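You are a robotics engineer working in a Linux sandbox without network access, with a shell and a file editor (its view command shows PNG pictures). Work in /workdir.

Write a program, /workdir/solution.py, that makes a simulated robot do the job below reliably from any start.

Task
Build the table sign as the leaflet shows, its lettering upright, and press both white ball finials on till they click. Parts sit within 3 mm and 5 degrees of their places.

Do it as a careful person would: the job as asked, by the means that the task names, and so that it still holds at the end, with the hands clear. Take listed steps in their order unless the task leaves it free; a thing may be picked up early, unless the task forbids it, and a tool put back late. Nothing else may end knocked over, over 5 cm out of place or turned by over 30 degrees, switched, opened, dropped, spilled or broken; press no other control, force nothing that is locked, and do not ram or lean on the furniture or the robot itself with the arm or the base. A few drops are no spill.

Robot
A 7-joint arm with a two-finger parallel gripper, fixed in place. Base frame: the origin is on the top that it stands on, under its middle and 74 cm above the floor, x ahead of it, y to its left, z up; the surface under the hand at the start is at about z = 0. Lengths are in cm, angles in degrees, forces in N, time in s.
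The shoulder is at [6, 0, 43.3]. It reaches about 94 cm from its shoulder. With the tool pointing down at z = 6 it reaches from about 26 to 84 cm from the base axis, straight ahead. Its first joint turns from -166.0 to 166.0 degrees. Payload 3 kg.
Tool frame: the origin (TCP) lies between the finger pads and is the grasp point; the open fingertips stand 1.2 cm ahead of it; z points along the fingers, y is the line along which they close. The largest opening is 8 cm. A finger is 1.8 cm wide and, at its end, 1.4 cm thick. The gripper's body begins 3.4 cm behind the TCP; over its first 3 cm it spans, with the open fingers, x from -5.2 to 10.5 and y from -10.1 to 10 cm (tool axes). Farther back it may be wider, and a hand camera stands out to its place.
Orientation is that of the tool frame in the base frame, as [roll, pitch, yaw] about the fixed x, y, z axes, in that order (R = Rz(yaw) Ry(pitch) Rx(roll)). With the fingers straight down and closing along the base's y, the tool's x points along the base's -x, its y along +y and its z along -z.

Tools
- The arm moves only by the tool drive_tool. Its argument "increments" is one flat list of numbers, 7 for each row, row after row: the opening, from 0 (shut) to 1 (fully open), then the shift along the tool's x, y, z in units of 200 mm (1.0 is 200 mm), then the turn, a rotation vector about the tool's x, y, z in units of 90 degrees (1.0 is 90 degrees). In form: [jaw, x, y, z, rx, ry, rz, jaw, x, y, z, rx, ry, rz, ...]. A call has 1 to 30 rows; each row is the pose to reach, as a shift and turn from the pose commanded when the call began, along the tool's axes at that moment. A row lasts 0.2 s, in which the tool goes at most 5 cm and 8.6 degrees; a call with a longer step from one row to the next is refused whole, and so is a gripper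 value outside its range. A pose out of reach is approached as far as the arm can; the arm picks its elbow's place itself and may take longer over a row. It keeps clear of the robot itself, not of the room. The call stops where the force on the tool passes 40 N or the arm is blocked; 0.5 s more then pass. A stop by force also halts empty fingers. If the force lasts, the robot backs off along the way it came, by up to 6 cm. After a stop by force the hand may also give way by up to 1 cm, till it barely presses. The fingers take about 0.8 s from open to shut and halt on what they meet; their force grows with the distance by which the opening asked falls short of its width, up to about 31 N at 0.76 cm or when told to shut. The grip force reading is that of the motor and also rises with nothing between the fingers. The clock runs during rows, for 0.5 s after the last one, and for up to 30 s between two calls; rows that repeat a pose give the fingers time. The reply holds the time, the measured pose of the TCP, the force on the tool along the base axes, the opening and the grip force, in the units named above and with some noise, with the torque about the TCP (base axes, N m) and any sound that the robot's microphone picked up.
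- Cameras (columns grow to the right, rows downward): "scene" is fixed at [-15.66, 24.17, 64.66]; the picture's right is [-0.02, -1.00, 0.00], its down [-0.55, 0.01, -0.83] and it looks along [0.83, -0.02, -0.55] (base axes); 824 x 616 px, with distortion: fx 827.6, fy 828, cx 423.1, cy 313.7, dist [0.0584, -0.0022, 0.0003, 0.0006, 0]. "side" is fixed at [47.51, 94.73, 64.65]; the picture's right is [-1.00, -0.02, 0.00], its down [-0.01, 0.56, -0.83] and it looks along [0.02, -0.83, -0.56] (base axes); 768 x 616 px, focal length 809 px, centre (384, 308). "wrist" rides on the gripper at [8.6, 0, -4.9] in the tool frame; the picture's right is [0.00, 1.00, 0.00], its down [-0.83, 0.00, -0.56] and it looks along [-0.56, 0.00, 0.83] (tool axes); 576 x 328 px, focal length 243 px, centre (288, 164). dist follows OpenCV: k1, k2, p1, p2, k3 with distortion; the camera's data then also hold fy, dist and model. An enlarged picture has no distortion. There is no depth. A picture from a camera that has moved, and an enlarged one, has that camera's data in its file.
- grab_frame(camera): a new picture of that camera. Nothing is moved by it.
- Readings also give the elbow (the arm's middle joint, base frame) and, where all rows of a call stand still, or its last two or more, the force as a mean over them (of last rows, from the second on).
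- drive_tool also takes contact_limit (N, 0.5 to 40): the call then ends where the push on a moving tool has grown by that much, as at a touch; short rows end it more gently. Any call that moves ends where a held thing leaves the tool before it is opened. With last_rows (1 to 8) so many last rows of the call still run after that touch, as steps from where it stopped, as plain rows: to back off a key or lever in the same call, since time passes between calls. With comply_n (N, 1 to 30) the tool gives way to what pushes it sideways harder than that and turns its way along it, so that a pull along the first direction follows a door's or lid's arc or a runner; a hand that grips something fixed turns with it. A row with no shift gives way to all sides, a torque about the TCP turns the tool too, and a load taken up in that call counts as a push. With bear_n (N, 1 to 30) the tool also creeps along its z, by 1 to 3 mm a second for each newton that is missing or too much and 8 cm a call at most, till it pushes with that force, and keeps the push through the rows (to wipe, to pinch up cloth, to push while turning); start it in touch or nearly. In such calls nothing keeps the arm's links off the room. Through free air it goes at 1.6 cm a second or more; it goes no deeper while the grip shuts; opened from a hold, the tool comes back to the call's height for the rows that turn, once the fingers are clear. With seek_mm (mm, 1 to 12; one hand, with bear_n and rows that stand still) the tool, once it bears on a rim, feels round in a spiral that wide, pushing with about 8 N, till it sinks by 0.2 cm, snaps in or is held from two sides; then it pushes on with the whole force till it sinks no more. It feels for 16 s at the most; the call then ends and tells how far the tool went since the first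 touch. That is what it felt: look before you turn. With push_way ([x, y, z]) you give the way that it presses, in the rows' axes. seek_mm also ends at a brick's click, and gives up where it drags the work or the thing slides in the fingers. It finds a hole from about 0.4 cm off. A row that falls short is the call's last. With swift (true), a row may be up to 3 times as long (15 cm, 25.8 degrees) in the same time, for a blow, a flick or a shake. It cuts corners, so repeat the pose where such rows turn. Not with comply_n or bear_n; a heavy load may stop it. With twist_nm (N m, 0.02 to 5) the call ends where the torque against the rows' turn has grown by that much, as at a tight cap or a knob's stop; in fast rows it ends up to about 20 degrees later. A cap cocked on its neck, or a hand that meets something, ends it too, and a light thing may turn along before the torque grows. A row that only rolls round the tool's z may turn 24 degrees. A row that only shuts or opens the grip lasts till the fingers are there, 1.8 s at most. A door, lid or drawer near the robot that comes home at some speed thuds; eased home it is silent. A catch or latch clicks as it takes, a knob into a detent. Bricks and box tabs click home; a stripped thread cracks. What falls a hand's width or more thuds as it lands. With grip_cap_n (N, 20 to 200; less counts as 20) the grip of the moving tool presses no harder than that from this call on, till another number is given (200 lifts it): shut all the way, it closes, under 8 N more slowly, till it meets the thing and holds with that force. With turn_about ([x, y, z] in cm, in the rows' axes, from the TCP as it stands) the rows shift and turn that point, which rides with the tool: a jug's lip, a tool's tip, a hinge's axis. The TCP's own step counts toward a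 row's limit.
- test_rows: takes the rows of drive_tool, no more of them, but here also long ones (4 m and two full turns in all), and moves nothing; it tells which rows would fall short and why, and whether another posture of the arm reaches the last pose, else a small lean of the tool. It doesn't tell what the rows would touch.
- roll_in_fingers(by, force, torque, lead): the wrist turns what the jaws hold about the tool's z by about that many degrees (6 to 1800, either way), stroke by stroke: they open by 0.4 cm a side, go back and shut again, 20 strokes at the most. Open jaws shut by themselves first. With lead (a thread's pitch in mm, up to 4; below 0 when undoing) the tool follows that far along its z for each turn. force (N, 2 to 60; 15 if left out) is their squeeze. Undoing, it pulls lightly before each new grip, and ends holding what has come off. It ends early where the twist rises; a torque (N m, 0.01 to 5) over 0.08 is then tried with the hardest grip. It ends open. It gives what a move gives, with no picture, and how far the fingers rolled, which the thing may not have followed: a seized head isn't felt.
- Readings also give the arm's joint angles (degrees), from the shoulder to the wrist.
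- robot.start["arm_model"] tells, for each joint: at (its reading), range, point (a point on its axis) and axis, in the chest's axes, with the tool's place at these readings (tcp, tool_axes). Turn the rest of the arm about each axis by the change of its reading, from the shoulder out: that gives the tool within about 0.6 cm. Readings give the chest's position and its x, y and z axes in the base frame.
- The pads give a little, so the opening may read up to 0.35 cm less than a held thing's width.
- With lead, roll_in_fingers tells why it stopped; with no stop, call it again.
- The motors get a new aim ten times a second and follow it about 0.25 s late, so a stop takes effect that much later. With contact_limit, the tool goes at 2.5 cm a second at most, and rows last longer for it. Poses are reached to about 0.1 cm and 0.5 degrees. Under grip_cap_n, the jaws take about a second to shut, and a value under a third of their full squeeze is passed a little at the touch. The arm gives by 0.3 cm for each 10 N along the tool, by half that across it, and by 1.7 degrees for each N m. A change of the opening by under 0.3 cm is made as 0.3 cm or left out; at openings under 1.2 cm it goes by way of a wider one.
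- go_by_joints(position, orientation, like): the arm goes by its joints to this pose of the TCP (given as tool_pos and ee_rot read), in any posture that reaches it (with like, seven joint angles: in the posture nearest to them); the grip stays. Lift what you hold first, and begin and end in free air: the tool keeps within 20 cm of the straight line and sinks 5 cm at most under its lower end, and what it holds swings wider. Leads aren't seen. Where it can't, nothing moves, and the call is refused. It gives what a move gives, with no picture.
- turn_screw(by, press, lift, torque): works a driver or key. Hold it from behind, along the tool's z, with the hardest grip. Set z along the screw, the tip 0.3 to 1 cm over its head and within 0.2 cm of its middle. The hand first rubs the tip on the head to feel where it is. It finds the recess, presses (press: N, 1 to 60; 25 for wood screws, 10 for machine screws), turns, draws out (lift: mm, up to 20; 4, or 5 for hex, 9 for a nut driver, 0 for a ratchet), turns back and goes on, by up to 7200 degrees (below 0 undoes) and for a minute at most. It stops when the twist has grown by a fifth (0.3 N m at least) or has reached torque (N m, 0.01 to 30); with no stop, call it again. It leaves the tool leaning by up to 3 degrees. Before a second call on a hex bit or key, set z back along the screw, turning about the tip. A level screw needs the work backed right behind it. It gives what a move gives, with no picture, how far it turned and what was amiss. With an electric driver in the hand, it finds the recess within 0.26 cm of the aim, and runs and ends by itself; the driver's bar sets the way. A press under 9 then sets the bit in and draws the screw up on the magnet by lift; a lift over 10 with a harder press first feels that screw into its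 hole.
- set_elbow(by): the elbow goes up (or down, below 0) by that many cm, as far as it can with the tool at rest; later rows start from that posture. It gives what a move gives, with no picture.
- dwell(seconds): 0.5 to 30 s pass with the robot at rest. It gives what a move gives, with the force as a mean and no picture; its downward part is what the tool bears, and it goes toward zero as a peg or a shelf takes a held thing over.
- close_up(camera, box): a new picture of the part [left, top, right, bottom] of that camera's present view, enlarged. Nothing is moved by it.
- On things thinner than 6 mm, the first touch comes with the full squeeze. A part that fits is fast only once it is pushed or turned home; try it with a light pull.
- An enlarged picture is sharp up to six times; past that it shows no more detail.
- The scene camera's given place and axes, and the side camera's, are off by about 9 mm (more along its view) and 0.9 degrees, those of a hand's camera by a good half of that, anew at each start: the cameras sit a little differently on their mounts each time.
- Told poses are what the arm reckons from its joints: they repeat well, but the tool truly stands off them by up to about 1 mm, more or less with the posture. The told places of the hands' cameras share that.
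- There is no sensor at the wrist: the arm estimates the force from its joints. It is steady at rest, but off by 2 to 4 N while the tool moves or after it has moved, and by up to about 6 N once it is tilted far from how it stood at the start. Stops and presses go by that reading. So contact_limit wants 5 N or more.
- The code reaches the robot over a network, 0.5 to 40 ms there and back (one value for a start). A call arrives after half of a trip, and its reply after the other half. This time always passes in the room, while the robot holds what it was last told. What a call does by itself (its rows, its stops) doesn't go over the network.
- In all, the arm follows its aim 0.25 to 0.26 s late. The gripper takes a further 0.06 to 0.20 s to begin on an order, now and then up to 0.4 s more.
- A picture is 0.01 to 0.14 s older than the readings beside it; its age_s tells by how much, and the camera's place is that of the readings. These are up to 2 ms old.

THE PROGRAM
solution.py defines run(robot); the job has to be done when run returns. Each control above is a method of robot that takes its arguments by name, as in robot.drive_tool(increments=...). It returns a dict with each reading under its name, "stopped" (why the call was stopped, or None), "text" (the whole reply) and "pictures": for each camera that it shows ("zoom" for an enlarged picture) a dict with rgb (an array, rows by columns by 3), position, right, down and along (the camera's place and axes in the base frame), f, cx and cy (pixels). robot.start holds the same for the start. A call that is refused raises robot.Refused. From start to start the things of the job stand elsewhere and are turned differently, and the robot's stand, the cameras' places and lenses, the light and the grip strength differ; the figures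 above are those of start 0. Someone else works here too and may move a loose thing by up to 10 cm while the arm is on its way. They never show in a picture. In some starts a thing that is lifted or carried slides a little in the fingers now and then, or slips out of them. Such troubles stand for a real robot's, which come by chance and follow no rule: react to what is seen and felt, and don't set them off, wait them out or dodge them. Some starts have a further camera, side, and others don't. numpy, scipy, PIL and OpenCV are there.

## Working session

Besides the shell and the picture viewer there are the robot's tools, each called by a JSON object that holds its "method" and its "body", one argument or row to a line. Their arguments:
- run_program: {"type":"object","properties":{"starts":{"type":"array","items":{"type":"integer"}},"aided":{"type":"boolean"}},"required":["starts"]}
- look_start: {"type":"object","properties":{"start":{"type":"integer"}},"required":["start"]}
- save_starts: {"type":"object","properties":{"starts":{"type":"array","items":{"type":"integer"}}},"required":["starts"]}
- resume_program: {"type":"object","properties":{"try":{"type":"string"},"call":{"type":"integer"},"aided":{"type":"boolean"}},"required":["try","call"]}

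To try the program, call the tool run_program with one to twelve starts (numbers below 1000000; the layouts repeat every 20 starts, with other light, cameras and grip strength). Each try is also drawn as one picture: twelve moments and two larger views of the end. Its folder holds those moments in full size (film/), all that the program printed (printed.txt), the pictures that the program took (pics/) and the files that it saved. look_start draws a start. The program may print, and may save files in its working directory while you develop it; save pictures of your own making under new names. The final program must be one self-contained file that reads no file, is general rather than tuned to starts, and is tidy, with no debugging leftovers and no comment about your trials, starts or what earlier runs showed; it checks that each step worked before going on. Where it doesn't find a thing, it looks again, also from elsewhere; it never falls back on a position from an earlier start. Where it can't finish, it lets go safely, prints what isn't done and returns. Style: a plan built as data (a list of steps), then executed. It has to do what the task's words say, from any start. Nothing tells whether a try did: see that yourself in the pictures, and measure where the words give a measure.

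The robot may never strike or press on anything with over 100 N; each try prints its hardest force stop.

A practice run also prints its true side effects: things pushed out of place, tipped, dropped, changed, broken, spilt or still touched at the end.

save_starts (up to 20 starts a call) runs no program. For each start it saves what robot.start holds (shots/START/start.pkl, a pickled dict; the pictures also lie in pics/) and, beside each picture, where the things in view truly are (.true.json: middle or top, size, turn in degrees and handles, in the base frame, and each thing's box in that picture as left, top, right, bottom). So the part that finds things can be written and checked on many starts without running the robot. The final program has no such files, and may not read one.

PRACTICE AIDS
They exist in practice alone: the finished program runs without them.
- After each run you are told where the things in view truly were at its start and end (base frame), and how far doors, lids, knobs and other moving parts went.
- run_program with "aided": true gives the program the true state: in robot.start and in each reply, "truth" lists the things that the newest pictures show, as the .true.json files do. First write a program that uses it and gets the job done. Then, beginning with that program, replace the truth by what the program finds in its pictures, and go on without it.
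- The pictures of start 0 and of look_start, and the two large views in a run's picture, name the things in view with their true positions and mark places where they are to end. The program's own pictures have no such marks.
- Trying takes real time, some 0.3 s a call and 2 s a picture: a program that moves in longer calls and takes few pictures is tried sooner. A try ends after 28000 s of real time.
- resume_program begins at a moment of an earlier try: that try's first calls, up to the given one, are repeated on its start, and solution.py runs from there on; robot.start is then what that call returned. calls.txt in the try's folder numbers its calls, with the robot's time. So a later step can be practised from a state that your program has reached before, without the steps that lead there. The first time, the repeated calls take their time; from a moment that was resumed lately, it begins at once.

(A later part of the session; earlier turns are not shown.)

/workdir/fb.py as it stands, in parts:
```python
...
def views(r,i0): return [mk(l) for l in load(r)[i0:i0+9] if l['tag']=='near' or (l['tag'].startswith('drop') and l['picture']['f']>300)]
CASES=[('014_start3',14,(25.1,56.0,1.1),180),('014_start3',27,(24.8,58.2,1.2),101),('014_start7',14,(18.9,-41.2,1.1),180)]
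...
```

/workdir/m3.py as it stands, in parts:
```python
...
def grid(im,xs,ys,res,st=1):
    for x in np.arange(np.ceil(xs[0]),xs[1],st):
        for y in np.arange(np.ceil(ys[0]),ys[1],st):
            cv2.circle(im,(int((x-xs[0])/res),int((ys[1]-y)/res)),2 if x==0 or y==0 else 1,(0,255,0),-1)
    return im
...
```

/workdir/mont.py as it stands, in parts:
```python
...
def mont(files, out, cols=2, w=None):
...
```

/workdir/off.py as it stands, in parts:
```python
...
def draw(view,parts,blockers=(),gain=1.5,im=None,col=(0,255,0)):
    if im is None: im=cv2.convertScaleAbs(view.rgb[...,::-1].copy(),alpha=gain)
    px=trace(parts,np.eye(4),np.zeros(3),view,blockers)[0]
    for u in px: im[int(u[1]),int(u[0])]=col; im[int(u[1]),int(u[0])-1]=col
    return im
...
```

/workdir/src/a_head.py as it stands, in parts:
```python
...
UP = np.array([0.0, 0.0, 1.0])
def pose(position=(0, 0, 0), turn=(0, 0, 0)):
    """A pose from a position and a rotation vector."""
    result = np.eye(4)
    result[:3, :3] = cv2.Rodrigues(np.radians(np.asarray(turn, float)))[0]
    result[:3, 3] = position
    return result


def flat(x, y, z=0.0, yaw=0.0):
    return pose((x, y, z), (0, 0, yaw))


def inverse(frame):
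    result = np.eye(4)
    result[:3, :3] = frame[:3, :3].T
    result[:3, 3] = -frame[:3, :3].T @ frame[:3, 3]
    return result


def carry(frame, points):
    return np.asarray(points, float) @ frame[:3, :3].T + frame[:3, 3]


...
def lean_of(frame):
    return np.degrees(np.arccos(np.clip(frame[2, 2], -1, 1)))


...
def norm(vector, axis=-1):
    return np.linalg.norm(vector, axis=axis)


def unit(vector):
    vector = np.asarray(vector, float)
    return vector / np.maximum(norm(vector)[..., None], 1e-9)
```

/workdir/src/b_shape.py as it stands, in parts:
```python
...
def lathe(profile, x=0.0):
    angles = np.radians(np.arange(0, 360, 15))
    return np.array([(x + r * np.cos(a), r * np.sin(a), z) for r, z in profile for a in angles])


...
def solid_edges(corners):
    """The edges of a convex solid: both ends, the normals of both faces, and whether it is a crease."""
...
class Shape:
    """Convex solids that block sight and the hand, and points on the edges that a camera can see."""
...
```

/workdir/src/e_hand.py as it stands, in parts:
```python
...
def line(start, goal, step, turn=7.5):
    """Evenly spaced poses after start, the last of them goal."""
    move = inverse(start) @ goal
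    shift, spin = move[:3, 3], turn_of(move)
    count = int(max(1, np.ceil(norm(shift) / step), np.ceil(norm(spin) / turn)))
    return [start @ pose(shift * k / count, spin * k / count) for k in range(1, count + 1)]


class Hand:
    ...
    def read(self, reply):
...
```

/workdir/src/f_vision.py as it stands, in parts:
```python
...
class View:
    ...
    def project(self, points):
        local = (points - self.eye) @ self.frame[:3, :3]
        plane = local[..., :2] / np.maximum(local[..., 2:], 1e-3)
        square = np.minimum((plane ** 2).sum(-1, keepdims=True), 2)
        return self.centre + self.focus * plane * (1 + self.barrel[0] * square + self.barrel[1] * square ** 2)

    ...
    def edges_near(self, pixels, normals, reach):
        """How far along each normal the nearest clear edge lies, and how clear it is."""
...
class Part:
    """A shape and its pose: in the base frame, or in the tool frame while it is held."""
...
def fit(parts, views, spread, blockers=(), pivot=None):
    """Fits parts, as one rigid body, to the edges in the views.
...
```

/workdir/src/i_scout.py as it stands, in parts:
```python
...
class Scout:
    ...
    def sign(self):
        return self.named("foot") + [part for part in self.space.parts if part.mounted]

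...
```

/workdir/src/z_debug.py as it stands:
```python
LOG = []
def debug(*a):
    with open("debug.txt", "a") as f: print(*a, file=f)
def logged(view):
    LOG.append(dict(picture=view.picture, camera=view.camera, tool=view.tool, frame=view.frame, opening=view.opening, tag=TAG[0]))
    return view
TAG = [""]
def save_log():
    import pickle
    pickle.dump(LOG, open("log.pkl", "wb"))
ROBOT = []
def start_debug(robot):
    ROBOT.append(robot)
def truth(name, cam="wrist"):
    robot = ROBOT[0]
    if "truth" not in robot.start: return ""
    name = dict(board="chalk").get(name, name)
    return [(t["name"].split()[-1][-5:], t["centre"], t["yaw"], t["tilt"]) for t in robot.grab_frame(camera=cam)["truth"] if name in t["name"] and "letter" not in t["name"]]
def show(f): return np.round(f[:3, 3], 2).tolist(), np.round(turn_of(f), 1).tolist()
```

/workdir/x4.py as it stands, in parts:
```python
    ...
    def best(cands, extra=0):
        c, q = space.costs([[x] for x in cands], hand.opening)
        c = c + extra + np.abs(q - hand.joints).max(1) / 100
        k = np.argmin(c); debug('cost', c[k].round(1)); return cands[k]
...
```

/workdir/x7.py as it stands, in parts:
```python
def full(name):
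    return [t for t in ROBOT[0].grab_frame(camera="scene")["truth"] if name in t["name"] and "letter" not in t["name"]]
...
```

```bash
cd /workdir && cat src/h_space.py src/i_scout.py
```

```text
# ---------------------------------------------------------------- finding room for the arm

def upright_tool(position, yaw, tilt=0.0):
    """Fingers down, the camera toward yaw; a tilt swings the fingers toward the camera's side."""
    return flat(*position, yaw) @ pose(turn=(180, 0, 0)) @ pose(turn=(0, tilt, 0))


def between(stops, step):
    """Postures from the first stop through all others, at most step degrees apart."""
    stops = np.array(stops, float)
    return np.vstack([np.linspace(a, b, int(np.abs(b - a).max() / step) + 2)[1:] for a, b in zip(stops, stops[1:])])


def balls_of(part):
    """A held part as balls in the tool frame."""
    points = part.shape.points[::max(1, len(part.shape.points) // 60)]
    return np.c_[carry(part.frame, points), np.full(len(points), 0.3)]


class Space:
    """Knows what stands where, and how much room a posture leaves."""

    MARGIN = 17.0

    def __init__(self, arm):
        self.arm = arm
        self.parts = [Part("plinth", PLINTH, np.eye(4)), Part("mast", MAST, np.eye(4))]
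        self.sites = []

    def standing(self):
        return [part for part in self.parts if not part.held]

    def fence(self):
        """The arm stays near the robot and the places of the job: walls may stand beyond."""
        ring = lathe([(self.MARGIN, 0)])[:, :2]
        sites = np.vstack([self.arm.base[:2] + 0.7 * ring, *self.sites])
        return ConvexHull((sites[:, None] + ring).reshape(-1, 2)).equations

    def room(self, joints, opening, target=None, load=None):
        """The least gap in each posture. The fingers may touch the target."""
        tools, points, _ = self.arm.chain(joints)
        balls = hand_balls(opening) if load is None else np.vstack([hand_balls(opening), balls_of(load)])
        centres = np.einsum("nij,bj->nbi", tools[:, :3, :3], balls[:, :3]) + tools[:, None, :3, 3]
        links = [points[:, 4] + share * (points[:, 3] - points[:, 4]) for share in (0, 0.25, 0.5)]
        links.append(tools[:, :3, 3] - 22 * tools[:, :3, 2])
        centres = np.concatenate([centres, np.stack(links, axis=1)], axis=1)
        radii = np.r_[balls[:, 3], np.full(len(links), 7.0)]
        bulky = np.r_[(balls[:, 2] < -4) & (balls[:, 3] > 1), np.ones(len(links), bool)]
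        fence = self.fence()
        gaps = np.minimum(centres[..., 2], -(centres[..., :2] @ fence[:, :2].T + fence[:, 2]).max(-1)) - radii
        if target is not None:
            gaps[:, ~bulky] = np.inf
        for part in self.standing():
            local = carry(inverse(part.frame), centres)
            near = (norm(local - part.shape.middle) - radii < part.shape.radius + 4) & (bulky | (part is not target))
            gaps[near] = np.minimum(gaps[near], part.shape.distance(local[near]) - (near * radii)[near])
        return gaps.min(1)

    def costs(self, tools, opening, target=None, joints=None):
        """A cost for each way of doing something, given as a short run of tool poses; and its first posture."""
        tools = np.asarray(tools)
        total, first = np.zeros(len(tools)), None
        for poses in tools.transpose(1, 0, 2, 3):
            joints, miss = self.arm.solve(poses, joints)
            first = joints if first is None else first
            cost = self.arm.strain(joints, miss)
            fine = cost < 1000
            gap = self.room(joints[fine], opening, target) if fine.any() else np.zeros(0)
            cost[fine] += 8 * np.maximum(1 - gap / 3, 0) ** 2 + np.where(gap < 0.25, 500 - 20 * gap, 0)
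            total = np.maximum(total, cost)
        return total, first

    def hidden(self, eyes, points, target):
        """For each place of the camera, the share of the points that other things hide."""
        others = [(part.shape, inverse(part.frame)) for part in self.standing() if part is not target]
        return np.array([np.any([shape.hides(carry(back, eye), carry(back, points), 0.3) for shape, back in others], axis=0).mean()
                         for eye in eyes])

    def ascent(self, joints, tool, height):
        """Postures that take the tool straight up to the height."""
        rise = height - tool[2, 3]
        lifts = [raised(tool, rise * share) for share in (0.35, 0.7, 1)]
        return [joints, *(self.arm.solve(lifts, joints)[0] if rise > 0.5 else ())]

    def chord(self, one, two):
        """Postures between two others that keep the tool on a straight line."""
        joints = np.linspace(one, two, 5)
        tools = self.arm.chain(joints)[0]
        tools[:, :3, 3] = np.linspace(tools[0, :3, 3], tools[-1, :3, 3], 5)
        return list(self.arm.solve(tools, joints)[0][1:-1])

    def route(self, start, tool, goal, opening, load):
        """Tool poses that lead from the posture start to the pose goal, over everything in between."""
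        end, _ = self.arm.solve([goal])
        hang = 1.5 if load is None else max(1.5, tool[2, 3] - carry(load.at(tool), load.shape.corners)[:, 2].min())
        near = norm(goal[:2, 3] - tool[:2, 3]) < 4 and np.abs(end[0] - start).max() < 60
        best = None
        for level, straight in itertools.product(([0] if near else []) + [20, 25, 30, 36], (False, True)):
            out, back = self.ascent(start, tool, level + hang), self.ascent(end[0], goal, level + hang)
            stops = out + (self.chord(out[-1], back[-1]) if straight else []) + back[::-1]
            joints = between(stops, 1.0)
            gaps = self.room(np.vstack([start, joints[::2], end]), opening, load=load)
            lack = min(2.5, gaps[0] - 0.3, gaps[-1] - 0.3) - gaps.min()
            if best is None or lack < best[0]:
                best = lack, gaps.min(), joints
            if lack <= 0:
                break
        debug("route level", level, "lack %.1f gap %.1f" % best[:2], end.round().tolist())  # DEBUG
        if best[0] > 0 and best[1] < 0.5:
            raise Trouble("there is no free way for the arm")
        return thinned([tool, *self.arm.chain(best[2])[0][:-1], goal])


def thinned(path):
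    """Keeps as few poses of a dense path as the rows allow, closer together at both ends."""
    lengths = [max(norm(m[:3, 3]) / 3.6, norm(turn_of(m)) / 6.8) for m in map(lambda a, b: inverse(a) @ b, path, path[1:])]
    marks = np.r_[0, np.cumsum(lengths) + 1e-6 * np.arange(1, len(path))]
    count = int(np.ceil(marks[-1])) + 2
    speeds = np.minimum(1, 0.4 * np.minimum(np.arange(1, count + 1), np.arange(count, 0, -1)))
    poses = []
    for index in np.interp(np.cumsum(speeds) / speeds.sum() * marks[-1], marks, np.arange(len(path))):
        k = min(int(index), len(path) - 2)
        move = inverse(path[k]) @ path[k + 1]
        poses.append(path[k] @ pose(move[:3, 3] * (index - k), turn_of(move) * (index - k)))
    return poses


# ---------------------------------------------------------------- getting about and looking

SURVEY_HEIGHT = 42.0


def on_table(shift, turn):
    """The spread of a thing that stands level at a known height."""
    return shift, shift, 0.02, 0.01, 0.01, turn


class Scout:
    """Moves the arm about in free air, and finds and measures things."""

    def __init__(self, robot):
        self.hand, self.arm = Hand(robot), Arm(robot.start)
        self.eyes, self.space = Eyes(robot, self.hand), Space(self.arm)
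        self.space.sites.append(self.hand.tool[:2, 3])
        self.bearing = heading(self.hand.tool[:3, 3] - self.arm.base)

    def named(self, name):
        return [part for part in self.space.parts if part.name == name]

    def load(self):
        return next((part for part in self.space.parts if part.held), None)

    def sign(self):
        return self.named("foot") + [part for part in self.space.parts if part.mounted]

    def check_grip(self):
        part = self.load()
        if part and self.hand.opening < KINDS[part.name].width - 0.2:
            part.held, part.frame = False, part.home
            debug("LOST", part.name, truth("", "scene"))  # DEBUG
            raise Lost(f"the {part.name} is not in the fingers", part, self.hand.tool @ part.frame)

    def rise(self, height):
        if self.hand.tool[2, 3] < height - 1:
            self.hand.go(raised(self.hand.aim, height - self.hand.aim[2, 3]))
        self.hand.rest()

    def unfold(self):
        """Brings the elbow on top, which the planned postures count on.

        An arm that reaches round the stand's mast gets past it by standing up straight.
        """
        def swing(joints):
            return self.hand.swing(self.arm.chain(joints[None])[0][0], joints)

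        self.rise(SURVEY_HEIGHT)
        end = self.arm.solve([self.vantage(self.bearing, 38)])[0][0]
        if not swing(end):
            turn, lean, twist = self.hand.joints[:3]
            tall = [(*shoulder, 15, 0, 20, 0) for shoulder in ((turn, lean, twist), (turn, -5, twist), (end[0], -5, 0))]
            if not all(swing(joints) for joints in between([self.hand.joints, *tall, end], 30)):
                raise Trouble("the arm cannot get its elbow on top")

    def travel(self, goal):
        hand = self.hand
        for tried in range(2):
            if tried or abs(np.sin(np.radians(hand.joints[1])) * hand.joints[2]) > 25:
                self.unfold()
            there = hand.drive(self.space.route(hand.joints, hand.aim, goal, hand.opening, self.load()))
            stopped = hand.stopped
            hand.rest()
            self.check_grip()
            if there:
                hand.go(goal)
                return hand.rest()
            if stopped and "force" in stopped:
                break
        raise Trouble(f"the arm did not get there ({stopped})")

    def pictures(self, part, *spots, slack=0.7):
        """Enlarged pictures of some spots on a part, or of all of it."""
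        frame = part.at(self.hand.tool)
        TAG[0] = part.name + ("-held" if part.held else "")  # DEBUG
        views = [self.eyes.close(carry(frame, spot), slack) for spot in spots or [part.shape.corners]]
        return [view for view in views if view]

    def compare(self, parts, views, spread):
        others = [part for part in self.space.parts if part not in parts] + fingers(self.hand.opening)
        change, quality = fit(parts, views, spread, others, (0, 0, 0.4) if parts[0].held else None)
        debug("fit", [p.name for p in parts], "held" * parts[0].held, "q %.2f" % quality, np.round((change @ parts[0].frame - parts[0].frame)[:3, 3], 2), np.round(turn_of(change), 1), "->", show((self.hand.tool if parts[0].held else np.eye(4)) @ change @ parts[0].frame), "L%d" % len(LOG))  # DEBUG
        return change, quality

    def measure(self, parts, views, spread, least=0.6):
        """Moves the parts to where the views show them. Tells whether they do show them."""
        change, quality = self.compare(parts, views, spread)
        if quality >= least:
            for part in parts:
                part.frame = change @ part.frame
        return quality >= least

    def calibrate(self):
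        """Learns how the wrist camera sits, from its view of the fingers."""
        hand, eyes = self.hand, self.eyes
        hand.set_opening(MAX_OPENING)
        eyes.mount = np.eye(4)
        views = [view for finger in fingers(hand.opening) for view in self.pictures(finger, finger.shape.solids[0], slack=0.5)]
        change, quality = fit(fingers(hand.opening, FINGER_LINES), views, (0.6, 0.4, 0.6, 0.5, 0.5, 0.5), (), eyes.seat[:3, 3])
        debug("mount q", quality)  # DEBUG
        eyes.mount = inverse(change)
        return quality > 0.8

    def vantage(self, bearing, radius, turn=0, tilt=10):
        """A high pose from which the wrist camera looks outward over the table."""
        bearing = np.clip(bearing, -112, 112)
        outward = flat(0, 0, 0, bearing)[:3, 0]
        self.space.sites.append((self.arm.base + (radius - 4) * outward)[:2])
        return upright_tool(self.arm.base + radius * outward + UP * SURVEY_HEIGHT, bearing + 180 + turn, tilt)

    def overhead(self, point, turn=0):
        """A high pose from which the wrist camera looks down at a point."""
        way = point[:2] - self.arm.base[:2]
        return self.vantage(heading(way), np.clip(norm(way), 30, 66), turn, 22)

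    def tour(self, near=None):
        """Moves from one vantage to the next and yields the view from each."""
        def stops():
            if near is not None:
                yield from (self.overhead(near, turn) for turn in (0, 80, -80))
            yield from (self.vantage(self.bearing + aside, 38, -aside / 2) for aside in (0, -28, 28))
            for part in self.named("rack") + self.named("easel") + self.named("foot"):
                yield from (self.overhead(part.frame[:3, 3], turn) for turn in (70, -70))
            yield from (self.vantage(self.bearing + aside, 34) for aside in (-60, 60, -100, 100))

        for goal in stops():
            if self.space.costs([[goal]], self.hand.opening)[0][0] < 100:
                try:
                    self.travel(goal)
                except Trouble:
                    continue
                TAG[0] = "wide"  # DEBUG
                yield self.eyes.whole()

    def spots(self, name, view, least, moved=()):
        """The likeliest places of a thing in a view, leaving out those where something else is known to be."""
        others = [part for part in self.space.standing() if part not in moved]
        found = spot(PATTERNS[name], [view], self.arm.base, 92)
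        for frame, score in itertools.islice(found, 8):
            top = carry(frame, UP[None] * PATTERNS[name].outlines[0][0])
            taken = any(part.shape.hides(carry(inverse(part.frame), view.eye), carry(inverse(part.frame), top), 0)[0]
                        for part in others)
            if score > least and not taken:
                debug("spot", name, show(frame), round(score, 2))  # DEBUG
                yield frame

    def recognise(self, name, view):
        """Looks for a thing in the view from where the hand stands, and confirms it in an enlarged picture."""
        for frame in itertools.islice(self.spots(name, view, 0.62 if name == "finial" else 0.45), 3):
            parts = [Part(label, shape, frame @ place) for label, shape, place in GROUPS[name]]
            points = np.vstack([carry(part.frame, part.shape.corners) for part in parts])
            if view.shows(view.project(points)).mean() > 0.6:
                views = [self.eyes.close(points, 1.5)]
                if self.measure(parts, views, on_table(0.4, 0.01 if name == "finial" else 2.5), 0.7):
                    self.space.parts += parts
                    self.space.sites.append(frame[:2, 3])
                    for post in parts[1:] if name == "rack" else ():
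                        self.check_groove(post, views)
                    return True
        return False

    def check_groove(self, post, views):
        """Turns the post round if the views fit that better. Tells whether it did."""
        ways = [post.frame, post.frame @ flat(0, 0, 0, 180)]
        qualities = []
        for post.frame in ways:
            qualities.append(self.compare([post], views, on_table(0.1, 0.5))[1])
        turned = qualities[1] > qualities[0]
        post.frame = ways[int(turned)]
        return turned

    def find_leaflets(self, views):
        for frame, _ in itertools.islice(spot(PATTERNS["leaflet"], views, self.arm.base, 115), 4):
            leaflet = Part("leaflet", LEAFLET, frame)
            if self.measure([leaflet], views, on_table(1.2, 2), 0.55):
                if all(norm((leaflet.frame - other.frame)[:2, 3]) > 20 for other in self.named("leaflet")):
                    self.space.parts.append(leaflet)

    def survey(self):
        """Finds the foot, both stands with what they hold, and the leaflets."""
        scene = self.eyes.whole("scene")
        sight = scene.eye - scene.frame[:3, 2] * scene.eye[2] / scene.frame[2, 2]
        foot = next(self.spots("foot", scene, 0.58), pose(sight))
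        self.bearing = heading(foot[:3, 3] - self.arm.base)
        self.unfold()
        views, calibrated = [], False
        for view in self.tour():
            if not calibrated:
                calibrated = self.calibrate()
                view = self.eyes.whole()
                if not calibrated:
                    continue
            views.append(view)
            missing = [name for name in ("foot", "rack", "easel") if not (self.named(name) or self.recognise(name, view))]
            if len(views) >= 3 and not missing:
                self.find_leaflets(views)
                if self.named("leaflet") or len(views) > 6:
                    return
        raise Trouble(f"the {' and the '.join(missing)} could not be found" if views else "the fingers are not seen")

    def find_finial(self, near=None):
        for view in self.tour(near):
            if self.recognise("finial", view):
                return
        raise Trouble("no loose finial could be found")

    def find_sign(self):
        """Finds the foot, with all that it carries, after it was moved."""
        sign = self.sign()
        old = sign[0].frame
        for view in self.tour(old[:3, 3]):
            for frame in itertools.islice(self.spots("foot", view, 0.4, sign), 2):
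                if frame[:3, 0] @ old[:3, 0] < 0:
                    frame = frame @ flat(0, 0, 0, 180)
                change = frame @ inverse(sign[0].frame)
                for part in sign:
                    part.frame = change @ part.frame
                if self.measure(sign, self.pictures(sign[0], slack=2), on_table(0.4, 2.5), 0.7):
                    self.space.sites.append(frame[:2, 3])
                    return
                change = old @ inverse(frame)
                for part in sign:
                    part.frame = change @ part.frame
        raise Trouble("the foot could not be found again")
```

```bash
cd /workdir && cat src/j_build.py
```

```text
# ---------------------------------------------------------------- building

TILTS = (0, -10, 10, -20, 20, -30, 30)

Kind = namedtuple("Kind", "width opening grips host seats tip entry push")
"""How a part is handled: its width in the fingers and their opening round it; the tool's possible poses on it;
what takes it, and its places there; its leading point; how far above its place that meets the host; the last push."""


def finial_grip(yaw, tilt):
    lowest = 1.2 * np.cos(np.radians(tilt)) + 0.9 * abs(np.sin(np.radians(tilt)))
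    return upright_tool((0, 0, lowest + 0.22), yaw, tilt)


KINDS = {
    "post": Kind(1.8, 4.2, [upright_tool((0, 0, 12.6), yaw, tilt) for yaw in range(0, 360, 90) for tilt in TILTS], "foot",
                 [flat(SOCKET_X, 0, FOOT_TOP - TENON), flat(-SOCKET_X, 0, FOOT_TOP - TENON, 180)], (0, 0, 0), TENON, 12),
    "board": Kind(BOARD_THICKNESS, 2.5, [upright_tool((0, 0, 4.3), yaw, tilt) for yaw in (0, 180) for tilt in TILTS], "foot",
                  [flat(0, 0, FOOT_TOP + BOARD_REST, yaw) for yaw in (0, 180)], (0, 0, -2), 11.0, 8),
    "finial": Kind(2.2, 4.2, [finial_grip(yaw, tilt) for yaw in range(0, 360, 30) for tilt in TILTS], "post",
                   [flat(PEG_X, 0, POST_TOP, yaw) for yaw in range(0, 360, 30)], (0, 0, 0), 1.0, 30),
}


class Builder(Scout):
    """Picks the parts up and mounts them."""

    def places(self, name):
        """The free places for a kind of part: the host and the pose on it."""
        kind = KINDS[name]
        taken = [part.frame[:3, 3] for part in self.named(name) if part.mounted]
        return [(host, seat) for host in self.named(kind.host) for seat in kind.seats
                if all(norm((host.frame @ seat)[:3, 3] - point) > 3 for point in taken)]

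    def place_costs(self, name, grips):
        """For each free place and each grip, what it costs to mount the part there."""
        kind, places = KINDS[name], self.places(name)
        costs = []
        for host, group in itertools.groupby(places, key=lambda place: place[0]):
            tools = [host.frame @ seat @ grip for _, seat in group for grip in grips]
            costs.append(self.space.costs([[raised(tool, kind.entry + 3), tool] for tool in tools], kind.opening, host)[0])
        return places, np.concatenate(costs).reshape(len(places), -1)

    def best_grip(self, parts):
        """The part and the grip on it that suit both the picking and the mounting best."""
        name, kind = parts[0].name, KINDS[parts[0].name]
        later = self.place_costs(name, kind.grips)[1].min(0)
        ways = []
        for part in parts:
            tools = [part.frame @ grip for grip in kind.grips]
            eyes = [(raised(tool, 6) @ self.eyes.seat)[:3, 3] for tool in tools]
            costs = self.space.costs([[raised(tool, 6), tool] for tool in tools], kind.opening, part)[0]
            costs += 30 * self.space.hidden(eyes, carry(part.frame, part.shape.middle[None]), part)
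            costs += np.array([180 - lean_of(tool) for tool in tools]) ** 2 / 120
            ways += zip(costs + later, itertools.repeat(part), kind.grips)
        cost, part, grip = min(ways, key=lambda way: way[0])
        debug("best grip", name, round(cost, 1), show(grip))  # DEBUG
        if cost > 400:
            raise Trouble(f"the hand has no room to take and mount the {name}")
        return part, grip

    def see_loose(self, part):
        """Measures a part from just above it."""
        if part.name == "post":
            views = self.pictures(part, POST.corners, POST_HEAD)
            return self.measure([part], views, on_table(0.25, 1)) and not self.check_groove(part, views[1:])
        return self.measure([part], self.pictures(part), on_table(0.25, 1 if part.name == "board" else 0.01), 0.55)

    def see_held(self, part):
        """Measures how a part sits in the fingers."""
        self.check_grip()
        if part.name == "post":
            views, play = self.pictures(part, POST.solids[0], POST.solids[1], POST_HEAD, slack=0.5), (0.4, 0.03, 0.4, 0.2, 4, 0.3)
        elif part.name == "board":
            near = np.sign(carry(inverse(part.frame), self.eyes.seat[:3, 3])[0])
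            views, play = self.pictures(part, *BOARD_EDGE * (near, 1, 1), slack=0.3), (0.4, 0.03, 0.4, 0.2, 4, 0.3)
        else:
            views, play = self.pictures(part, slack=0.3), (0.2, 0.03, 0.2, 0.2, 1, 0.01)
        seen = self.measure([part], views, play)
        debug("TRUTH", truth(part.name))  # DEBUG
        if not seen:
            raise Trouble(f"the {part.name} does not sit in the fingers as expected")

    def pick(self, name):
        hand, kind = self.hand, KINDS[name]
        for _ in range(4):
            if name == "finial" and all(part.mounted for part in self.named(name)):
                self.find_finial()
            part, grip = self.best_grip([part for part in self.named(name) if not part.mounted])
            hand.set_opening(kind.opening)
            self.travel(raised(part.frame @ grip, 6))
            if self.see_loose(part):
                break
            debug("NOT SEEN", truth(name))  # DEBUG
            if name == "finial":
                self.space.parts.remove(part)
                self.find_finial(part.frame[:3, 3])
        else:
            raise Trouble(f"the {name} is not where it was seen")
        goal = part.frame @ grip
        hand.go(raised(goal, 4))
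        if not hand.feel(goal):
            raise Trouble(f"the fingers met something on the way to the {name}")
        hand.rest()
        hand.go(goal)
        hand.set_opening(0)
        part.home, part.frame, part.held = part.frame, inverse(hand.tool) @ part.frame, True
        self.check_grip()
        hand.go(raised(hand.aim, 5), 1.0)
        hand.rest()
        self.see_held(part)

    def see_sign(self, spread):
        sign = self.sign()
        seen = self.measure(sign, self.pictures(sign[0]), spread)
        debug("TRUTH", truth("foot"))  # DEBUG
        return seen

    def bring(self, part):
        """Carries the held part to just above a free place, and returns that."""
        for _ in range(3):
            places, costs = self.place_costs(part.name, [inverse(part.frame)])
            if costs.min() > 400:
                raise Trouble(f"the hand has no room to mount the {part.name}")
            host, seat = places[costs.argmin()]
            place = host.frame @ seat
            self.travel(raised(place, 20 - carry(place, part.shape.corners)[:, 2].min()) @ inverse(part.frame))
            if self.see_sign(on_table(0.5, 1.5)):
                return host, seat
            self.find_sign()
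        raise Trouble("the foot is not where it was seen")

    def lower(self, part, place, height, step, limit):
        """Lowers the held part without turning it, steering its leading point to the height above its place."""
        hand, tip = self.hand, KINDS[part.name].tip
        hand.aim = hand.tool
        way = carry(raised(place, height), tip) - carry(part.at(hand.tool), tip)
        free = hand.feel(shifted(hand.aim, way), step, limit)
        self.check_grip()
        debug("lower to", height, "free", free, "left", np.round(carry(part.at(hand.tool), tip) - carry(place, tip), 2), np.round(turn_of(inverse(place) @ part.at(hand.tool)), 1))  # DEBUG
        return free

    def height(self, part, place):
        return (part.at(self.hand.tool) - place)[2, 3]

    def mount(self, part):
        hand, kind = self.hand, KINDS[part.name]
        host, seat = self.bring(part)
        for aside in ((0, 0), (0, 0), (0.07, 0), (-0.07, 0), (0, 0.07), (0, -0.07)):
            hand.go(raised(host.frame @ seat, kind.entry + 1.3) @ inverse(part.frame), 1.5)
            hand.rest()
            self.see_held(part)
            if not self.see_sign(on_table(0.2, 0.5)):
                raise Trouble("the foot is not where it was seen")
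            if host.mounted and not self.measure([host], self.pictures(host, POST_HEAD, slack=0.4), on_table(0.15, 0.5)):
                raise Trouble("the peg is not seen")
            place = host.frame @ seat @ flat(*aside)
            hand.go(raised(place, kind.entry + 1.0) @ inverse(part.frame))
            hand.rest()
            heights = [kind.entry + 0.6, kind.entry + 0.25, *np.arange(kind.entry - 0.5, 0.6, -1.5), -0.8]
            for height in heights:
                if not self.lower(part, place, height, 0.15 if abs(height - kind.entry) < 1 else 0.3, 8):
                    break
            if self.height(part, place) < 0.7:
                break
            hand.go(raised(hand.aim, 0.5))
        else:
            raise Trouble(f"the {part.name} does not go in")
        self.lower(part, place, self.height(part, place) - 1.5, 0.1, kind.push)
        self.check_grip()
        part.frame, part.held, part.mounted = host.frame @ seat, False, True
        hand.set_opening(kind.opening)
        hand.go(raised(hand.aim, 6), 1.5)
        hand.rest()
        self.measure([part], self.pictures(part), (0.2, 0.2, 0.05, 0.01, 0.01, 0.5))
        debug("TRUTH", truth(part.name))  # DEBUG

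    def add(self, name):
        if not self.load():
            self.pick(name)
        self.mount(self.load())

    def clear(self):
        self.rise(36)


# ---------------------------------------------------------------- the plan

Step = namedtuple("Step", "goal action arguments")

PLAN = [
    Step("find the parts", Builder.survey, ()),
    Step("stand the first post in the foot", Builder.add, ("post",)),
    Step("stand the second post in the foot", Builder.add, ("post",)),
    Step("slide the board down the grooves", Builder.add, ("board",)),
    Step("press the first finial on", Builder.add, ("finial",)),
    Step("press the second finial on", Builder.add, ("finial",)),
    Step("take the hand away", Builder.clear, ()),
]


def run(robot):
    start_debug(robot)  # DEBUG
    builder = Builder(robot)
    for step in PLAN:
        debug("=====", step.goal, truth("", "scene"))  # DEBUG
        for attempt in range(3):
          try:
            step.action(builder, *step.arguments)
            break
          except Trouble as trouble:
            print("TROUBLE", step.goal, trouble.args[0])
            robot.dwell(seconds=2); debug("TROUBLE", trouble.args[0], truth("", "scene"), truth("", "wrist"))  # DEBUG
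            if not builder.load():
                builder.hand.set_opening(4.2)
                builder.rise(25)
                debug("AFTER", truth("", "scene"), truth("", "wrist"))
        else:
            break
    save_log()  # DEBUG
```

View /workdir/start0/pics/000_scene.png

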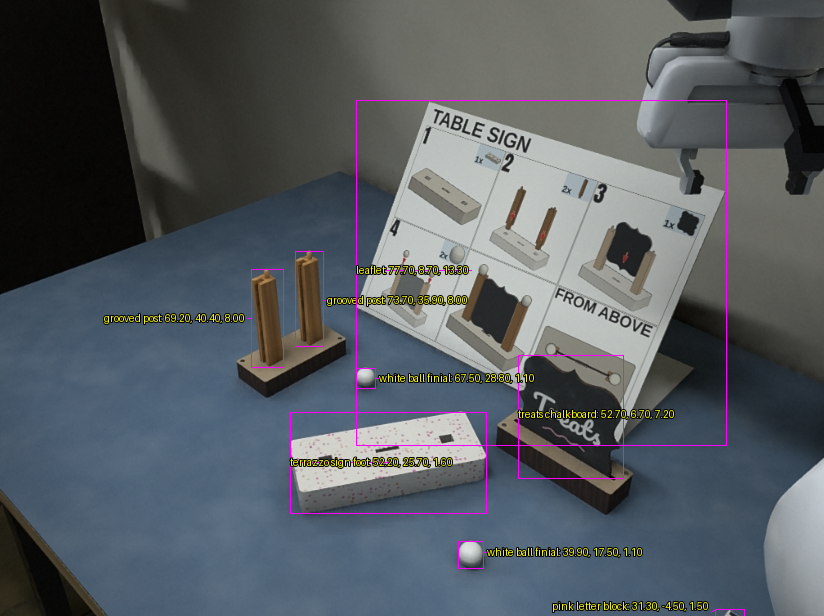

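```bash
cd /workdir && ls && cat fb.py && cat x7.py && cat off.py && cat pf.py && cat acc.py
```

```text
__pycache__
acc.py
build.sh
chk.py
dbg.sh
ev.py
fb.py
fm.py
fm2.py
fm3.py
m1.py
m2.py
m3.py
m4.py
meas.py
mont.py
off.py
pf.py
pics
runs
s10.py
s11.py
s12.py
s13.py
s14.py
s15.py
s16.py
s17.py
s2.py
s3.py
s4.py
s5.py
s6.py
s7.py
s8.py
s9.py
shots
solution.py
src
start0
tmp
x1.py
x2.py
x3.py
x4.py
x5.py
x6.py
x7.py
xlib.py
exec(open('/workdir/off.py').read())
exec(open('pf.py').read().split('if __name__')[0].replace("exec(open('off.py').read())",""))
def ballshape(p):
    prof=[(p[0],0),(p[1],0.45),(p[2],1.05),(p[3],1.45),(p[4],1.8),(p[5],2.06),(0.15,p[6])]
    body=lathe(prof); edges=solid_edges(body)
    for r,z in ((p[7],0),(p[8],0.0)):
        ring=lathe([(r,z)]); edges+=[(a,b,-UP,-UP,True) for a,b in zip(ring,np.roll(ring,-1,0))]
    return Shape([body],edges,0.15)
P0=[0.83,1.1,1.155,1.085,0.88,0.54,2.2,0.41,0.3]
def views(r,i0): return [mk(l) for l in load(r)[i0:i0+9] if l['tag']=='near' or (l['tag'].startswith('drop') and l['picture']['f']>300)]
CASES=[('014_start3',14,(25.1,56.0,1.1),180),('014_start3',27,(24.8,58.2,1.2),101),('014_start7',14,(18.9,-41.2,1.1),180)]
if __name__=='__main__':
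  S=ballshape(P0); ims=[]
  for r,i0,c,tilt in CASES:
    vs=views(r,i0); best=None
    for az in range(0,360,30) if tilt<170 else [0]:
        fr=flat(*c,az)@pose(turn=(tilt,0,0))@pose((0,0,-1.1)); p=Part('finial',S,fr)
        ch,q=fit([p],vs[3:],(0.15,0.15,0.1,8,8,8),pivot=c)
        if best is None or q>best[0]: best=q,ch@fr
    print(r,best[0],lean_of(best[1]),carry(best[1],(0,0,1.1)))
    for v in vs[3:]:
        im=draw(v,[Part('f',S,best[1])],gain=1.5); u=v.project(np.array([c]))[0].astype(int); ims.append(cv2.resize(im[max(u[1]-130,0):u[1]+130,u[0]-130:u[0]+130],(390,390)))
  mont(ims,'tmp/m.png',3)

def full(name):
    return [t for t in ROBOT[0].grab_frame(camera="scene")["truth"] if name in t["name"] and "letter" not in t["name"]]
def run(robot):
    start_debug(robot)
    b=Builder(robot); b.survey()
    rnd=np.random.default_rng(int(abs(robot.start["tool_pos"][0])*100))
    foot=b.named("foot")[0].frame[:3,3]; easel=b.named("easel")[0].frame[:3,3]; rack=b.named("rack")[0].frame[:3,3]
    for k,name in enumerate(("finial","finial","post","post","board")):
        try:
            if name=="finial":
                for p in b.named("post"): p.mounted=False
                KINDS["finial"]=KINDS["finial"]._replace(host="foot",seats=[flat(0,0,16,y) for y in range(0,360,60)])
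            b.pick(name); part=b.load()
            home=part.home[:3,3]; goal=home+(foot-home)*rnd.uniform(0.1,0.7)
            low=carry(part.at(b.hand.tool),part.shape.corners)[:,2].min()
            h=rnd.uniform(6,20)
            b.hand.go(raised(b.hand.aim,20-low))
            b.travel(shifted(b.hand.aim,(goal-home)*(1,1,0)))
            b.hand.feel(raised(b.hand.aim,h-20),1)
            b.hand.jaw=0.4; b.hand.drive([b.hand.aim,shifted(b.hand.aim,(0.5,0.5,0)),shifted(b.hand.aim,(1,1,0.5)),shifted(b.hand.aim,(2,2,1))]); robot.dwell(seconds=2)
            part.held=False; b.space.parts.remove(part)
            b.rise(30)
            T=full(dict(board="chalk").get(name,name))
            t=min(T,key=lambda t:norm(np.subtract(t["centre"],goal*(1,1,0))))
            print(name,"from",round(h),goal[:2].round(),"->",t["centre"],t["yaw"],t["tilt"],"L",len(LOG))
            c=np.array(t["centre"]); r=1.3 if name=="finial" else 8
            for turn in (0,90,-90):
                b.travel(b.overhead(c,turn)); TAG[0]="drop "+name; b.eyes.whole(); b.eyes.close(c+box((-r,r),(-r,r),(0,)),0.5)
            if name=="finial":
                b.space.parts.append(Part("finial",BALL,flat(*c[:2]))); b.space.parts[-1].mounted=True
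                for yaw in (0,120,240):
                    tools=[upright_tool(c+UP*7,yaw+d,t) for d in (0,30,-30) for t in (20,10,30,0)]
                    cost=b.space.costs([[t] for t in tools],4)[0]
                    if cost.min()<100:
                        b.travel(tools[cost.argmin()]); TAG[0]="near"; b.eyes.close(c[None],2)
                b.space.parts.pop() if k==1 else None
        except Trouble as e: print("T",name,e.args[0])
    save_log()
import glob,pickle,os
_src=''.join(open(f).read() for f in ['src/z_debug.py']+sorted(glob.glob('src/[a-w]*_*.py')))
exec(compile(_src,'all','exec'))
def debug(*a): pass
from scipy.optimize import least_squares
from mont import mont
RUNS=['006_start5']+['007_start%d'%k for k in (0,2,3,8,9,10,11,18,27)]
def load(r): return pickle.load(open(f'runs/{r}/log.pkl','rb'))
def mk(l,mount=None,seat=None):
    fr=l['frame'] if mount is None or l['camera']!='wrist' else l['tool']@mount@seat
    v=View(l['picture'],fr,l['tool'],l['opening']); v.camera=l['camera']; return v
def draw(view,parts,blockers=(),gain=1.5,im=None,col=(0,255,0)):
    if im is None: im=cv2.convertScaleAbs(view.rgb[...,::-1].copy(),alpha=gain)
    px=trace(parts,np.eye(4),np.zeros(3),view,blockers)[0]
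    for u in px: im[int(u[1]),int(u[0])]=col; im[int(u[1]),int(u[0])-1]=col
    return im
np.set_printoptions(suppress=True,linewidth=200,precision=3)
def visible(part,view,blockers):
    fr=part.at(view.tool); keep=part.shape.facing(carry(inverse(fr),view.eye)); P=carry(fr,part.shape.points)
    keep&=view.shows(view.project(P),5)
    for p in blockers+[part]:
        b=inverse(p.at(view.tool)); keep&=~p.shape.hides(carry(b,view.eye),carry(b,P),-.01 if p is part or p.shape is RACK else .06)
    return np.nonzero(keep)[0]
def paramfit(groups,modes,spread,reaches=(8,6,4,3,3),prior=.3):
    """groups: list of (parts, views, blockers); modes: name->fn(part,points)->(n,3) local displacement"""
    names=list(modes); x=np.zeros(len(names)+6*len(groups)); sp=np.r_[np.full(len(names),prior),np.tile(spread,len(groups))]
    for reach in reaches:
        A=[];G=[];W=[]
        for g,(parts,views,bl) in enumerate(groups):
            o=len(names)+6*g
            for v in views:
                for p in parts:
                    idx=visible(p,v,[q for q in parts if q is not p]+bl)
                    if not len(idx): continue
                    loc=p.shape.points[idx]; D=[modes[n](p,loc) for n in names]
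                    par=v.tool if p.held else np.eye(4); piv=parts[0].frame[:3,3]
                    def proj(y,t=0):
                        return v.project(carry(par@nudge(piv,y[o:o+6])@p.frame,loc+t*p.shape.tangents[idx]+sum(a*d for a,d in zip(y,D))))
                    px=proj(x); n=unit(proj(x,.01)-px)[:,::-1]*(1,-1); gap,c=v.edges_near(px,n,reach)
                    J=np.zeros((len(px),len(x)))
                    for j in list(range(len(names)))+list(range(o,o+6)):
                        y=x.copy(); y[j]+=.01; J[:,j]=((proj(y)-px)*n).sum(1)*100
                    A.append(J);G.append(gap);W.append(c)
        A=np.vstack(A);G=np.concatenate(G);W=np.concatenate(W); s=np.zeros(len(x))
        for _ in range(6):
            w=W/(1+((G-A@s)/(reach/4))**2); H=(A.T*w)@A+np.diag(sp**-2); s=np.linalg.solve(H,(A.T*w)@G-x/sp**2)
        x+=s
    sd=np.sqrt(np.diag(np.linalg.inv(H)))
    for j,n in enumerate(names): print('  %s %.3f +- %.3f'%(n,x[j],sd[j]))
    print(x[len(names):].reshape(-1,6), 'res',np.median(np.abs(G-A@s)))
    return x
def sel(shape,cond,vec): return lambda p,P:(cond(P)[:,None]*vec(P) if p.shape is shape else 0*P)
Z=lambda P:UP+0*P
exec(open('/workdir/off.py').read())
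import pickle,json,sys,time
def truthof(k):
    T={}
    for f in glob.glob(f'shots/{k}/pics/*.true.json'):
        j=json.load(open(f)); j=j if isinstance(j,list) else j.get('things',j)
        for t in j: T[(t['name'],tuple(np.round(t['centre'][:2])))]=t
    return list(T.values())
if __name__=='__main__':
  for k in range(20):
    st=pickle.load(open(f'shots/{k}/start.pkl','rb')); T=truthof(k)
    arm=Arm(st); sp=Space(arm); get=lambda n:[t for t in T if n in t['name']]
    f=get('foot')[0]; F=flat(*f['centre'][:2],0,f['yaw'])
    P=get('post'); b=get('chalk')[0]; R=flat(*np.mean([p['centre'][:2] for p in P],0),0,P[0]['yaw']); E=flat(*b['centre'][:2],0,b['yaw'])
    balls=[Part('finial',BALL,flat(*t['centre'][:2])) for t in get('finial')]
    sp.sites=[np.array(s) for s in [st['tool_pos'][:2],F[:2,3],R[:2,3],E[:2,3]]+[x.frame[:2,3] for x in balls]]
    sp.parts+=[Part('foot',FOOT,F),Part('rack',RACK,R),Part('easel',EASEL,E)]+[Part('post',POST,F@s) for s in KINDS['post'].seats]+[Part('board',BOARD,F@KINDS['board'].seats[0])]+balls
    sp.parts+=[Part('leaflet',LEAFLET,flat(*t['centre'][:2],0,t['yaw'])) for t in get('leaflet')]
    out=[]
    for ball in balls:
        G=[(y,t) for y in range(0,360,15) for t in (-30,-20,-10,0,10,20,30,40)]
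        tools=[ball.frame@finial_grip(*g) for g in G]
        t0=time.time()
        c,j=sp.costs([[raised(t,6),t] for t in tools],4.2,ball)
        i=c.argmin(); out.append((ball.frame[:2,3].tolist(),round(c[i],1),G[i],int((c<100).sum()),round(time.time()-t0,1)))
    print(k,len(get('leaflet')),out)
```

```bash
cd /workdir && ls runs | tail -30 && cat > fb2.py <<'E'
exec(open('/workdir/fb.py').read().split("if __name__=='__main__':\n  S=")[0])
ims=[]
for r,i0,c,tilt in CASES:
    for v in views(r,i0)[3:]:
        u=v.project(np.array([c]))[0].astype(int); im=cv2.convertScaleAbs(v.rgb[...,::-1].copy(),alpha=1.5)
        ims.append(cv2.resize(im[max(u[1]-110,0):u[1]+110,u[0]-110:u[0]+110],(330,330),interpolation=cv2.INTER_CUBIC))
mont(ims,'tmp/m.png',3)
E
python3 fb2.py; cat runs/014_start*/printed.txt | head -60
```

```text
011_start15
011_start3
012_start0
012_start1
012_start13
012_start14
012_start15
012_start2
012_start4
012_start5
012_start6
012_start7
012_start8
012_start9
013_start10
013_start11
013_start12
013_start14
013_start16
013_start17
013_start18
013_start23
013_start25
013_start33
013_start35
013_start55
014_start12
014_start14
014_start3
014_start7
finial from 11 [31. 35.] -> [31.1, 35.1, 1.1] -143.0 0 L 14
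T finial the finial is not in the fingers
post from 16 [11. 65.] -> [11.6, 60.8, 4.1] 0.0 90 L 29
post from 14 [13. 63.] -> [11.7, 61.2, 4.1] 2.0 90 L 40
board from 11 [17. 49.] -> [7.6, 35.0, 0.2] 29.0 90 L 51
finial from 13 [ 5. 56.] -> [-2.4, 54.9, 1.1] 4.0 0 L 17
T finial the hand has no room to take and mount the finial
post from 17 [14. 61.] -> [14.2, 61.2, 7.3] 0.0 0 L 35
post from 16 [17. 59.] -> [16.2, 53.3, 2.9] 12.0 71 L 46
board from 11 [21. 43.] -> [28.2, 44.0, 3.2] -81.0 92 L 57
finial from 6 [24. 52.] -> [25.1, 56.0, 1.1] 88.0 180 L 14
finial from 11 [24. 55.] -> [24.8, 58.2, 1.2] -18.0 101 L 27
post from 8 [28. 65.] -> [27.6, 65.5, 10.5] 0.0 0 L 41
post from 18 [22. 66.] -> [22.1, 66.1, 9.8] 0.0 0 L 52
board from 10 [28. 38.] -> [28.3, 45.7, 6.4] -88.0 83 L 63
finial from 18 [  9. -34.] -> [18.9, -41.2, 1.1] -158.0 180 L 14
finial from 15 [ 30. -49.] -> [30.0, -49.6, 1.1] 170.0 0 L 27
post from 16 [ 26. -64.] -> [26.3, -63.8, 10.5] -135.0 0 L 41
post from 12 [ 30. -63.] -> [29.4, -63.9, 7.3] -154.0 0 L 52
board from 16 [ 10. -53.] -> [17.8, -49.7, 0.2] 122.0 90 L 63
```

View /workdir/tmp/m.png

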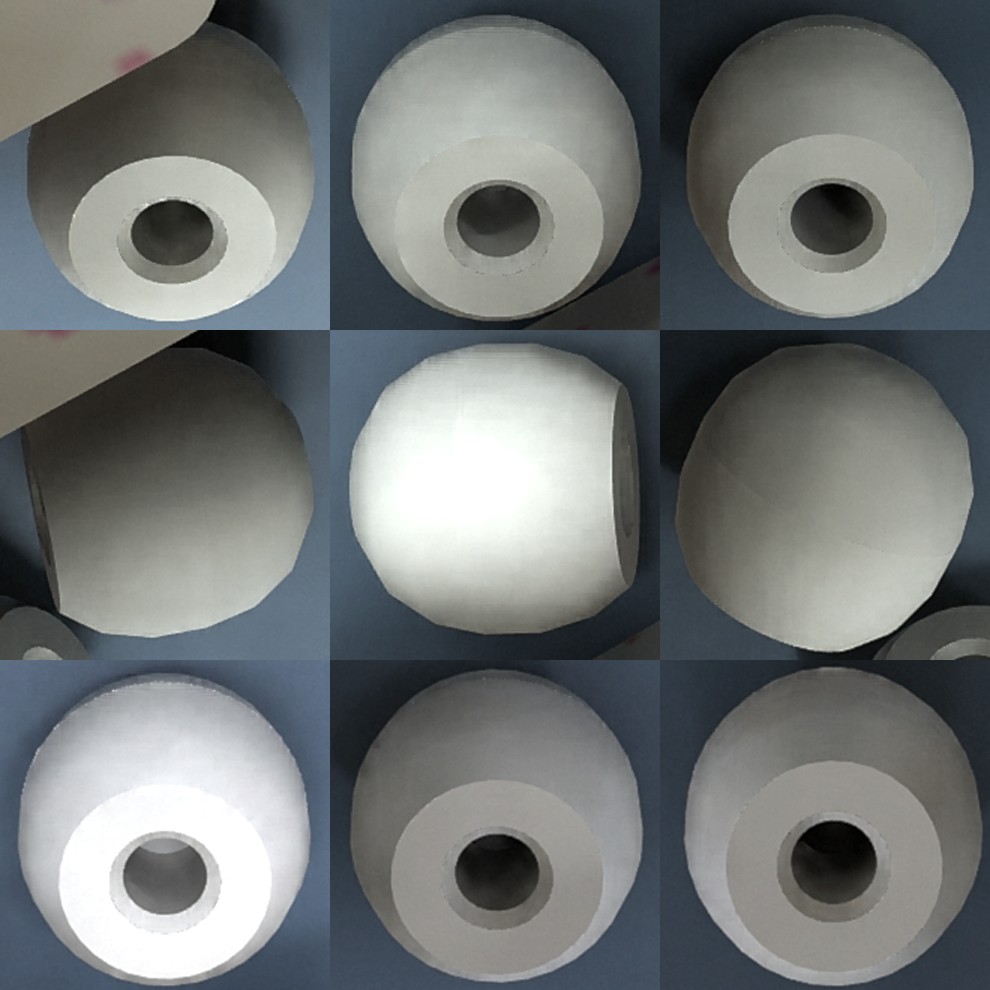

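```bash
cd /workdir && cat > fb3.py <<'E'
exec(open('/workdir/fb.py').read().split("if __name__=='__main__':\n  S=")[0])
from scipy.optimize import minimize
def ring(r,z,one,two):
    c=lathe([(r,z)]); return [(a,b,one,two,True) for a,b in zip(c,np.roll(c,-1,0))]
def bshape(p):
    prof=list(zip(p[0:14:2],p[1:14:2])); prof[0]=(prof[0][0],0)
    body=lathe(prof)
    edges=[(a,b,one,two,a[2]==b[2]==0) for a,b,one,two,_ in solid_edges(body)]
    edges+=ring(p[14],0,-UP,-UP)+ring(p[15],0,-UP,-UP)
    return Shape([body],edges,0.15)
P=np.array([0.79,0,1.06,0.38,1.17,0.9,1.09,1.42,0.82,1.82,0.42,2.1,0.1,2.2,0.41,0.3])
S=bshape(P); groups=[]
for r,i0,c,tilt in CASES:
    vs=views(r,i0)[3:]; best=None
    for az in range(0,360,30) if tilt<170 else [0]:
        fr=flat(*c,az)@pose(turn=(tilt,0,0))@pose((0,0,-1.1)); p=Part('finial',S,fr)
        ch,q=fit([p],vs,(0.15,0.15,0.1,8,8,8),pivot=c)
        if best is None or q>best[0]: best=q,ch@fr
    print(r,best[0],lean_of(best[1]),carry(best[1],(0,0,1.1)))
    groups.append((best[1],vs))
pickle.dump([g[0] for g in groups],open('tmp/ballposes.pkl','wb'))
fr,vs=groups[1]; v=vs[1]
# contour of the side view
c=carry(fr,(0,0,1.1)); u=v.project(c[None])[0]
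ang=np.radians(np.arange(0,360,3)); n=np.c_[np.cos(ang),np.sin(ang)]
R=1.15*v.focus[0]/norm(c-v.eye)
gap,cl=v.edges_near(u+R*n,n,18); px=u+(R+gap)[:,None]*n
rays=np.c_[(px-v.centre)/v.focus,np.ones(len(px))]@v.frame[:3,:3].T
rays=unit(rays); t=(c-v.eye)@rays.T; Q=carry(inverse(fr),v.eye+t[:,None]*rays)
print('view dir',unit(carry(inverse(fr),v.eye)-(0,0,1.1)))
import matplotlib; matplotlib.use('Agg'); import matplotlib.pyplot as plt
plt.figure(figsize=(6,9)); plt.scatter(norm(Q[:,:2]),Q[:,2],c=np.sign(n[:,1])); plt.plot(P[0:14:2],P[1:14:2],'r-'); plt.axis('equal'); plt.grid(); plt.savefig('tmp/m.png')
E
python3 fb3.py
```

```text
014_start3 0.6231974157719723 178.52325122448826 [25.069 55.989  1.032]
014_start3 0.6206089051867535 99.41926950410775 [24.789 58.195  1.102]
014_start7 0.6272954116996879 178.31393036514768 [ 18.869 -41.19    1.002]
view dir [-0.297  0.938 -0.181]Traceback (most recent call last):
  File "/workdir/fb3.py", line 31, in <module>
    import matplotlib; matplotlib.use('Agg'); import matplotlib.pyplot as plt
    ^^^^^^^^^^^^^^^^^
ModuleNotFoundError: No module named 'matplotlib'
```

```bash
cd /workdir && sed -i '/matplotlib/d;/^plt/d' fb3.py && cat >> fb3.py <<'E'
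im=np.full((760,500,3),255,np.uint8); f=lambda r,z:(int(30+300*r),int(720-300*z))
for k in np.arange(0,2.4,0.2): cv2.line(im,f(0,k),f(1.4,k),(220,220,220)); cv2.line(im,f(k,0),f(k,2.3),(220,220,220))
for q,s in zip(Q,n[:,1]): cv2.circle(im,f(norm(q[:2]),q[2]),3,(255,0,0) if s>0 else (0,160,0),-1)
cv2.polylines(im,[np.array([f(*a) for a in P[:14].reshape(-1,2)])],False,(0,0,255))
ims=[]
for fr,vs in groups:
  for v in vs:
    u=v.project(carry(fr,[(0,0,1.1)]))[0].astype(int); d=draw(v,[Part('f',S,fr)]); ims.append(cv2.resize(d[max(u[1]-110,0):u[1]+110,u[0]-110:u[0]+110],(253,253)))
M=np.vstack([np.hstack(ims[k:k+3]) for k in (0,3,6)])
cv2.imwrite('tmp/m.png',np.hstack([im[:759],M]))
E
python3 fb3.py
```

```text
014_start3 0.6231974157719723 178.52325122448826 [25.069 55.989  1.032]
014_start3 0.6206089051867535 99.41926950410775 [24.789 58.195  1.102]
014_start7 0.6272954116996879 178.31393036514768 [ 18.869 -41.19    1.002]
view dir [-0.297  0.938 -0.181]
```

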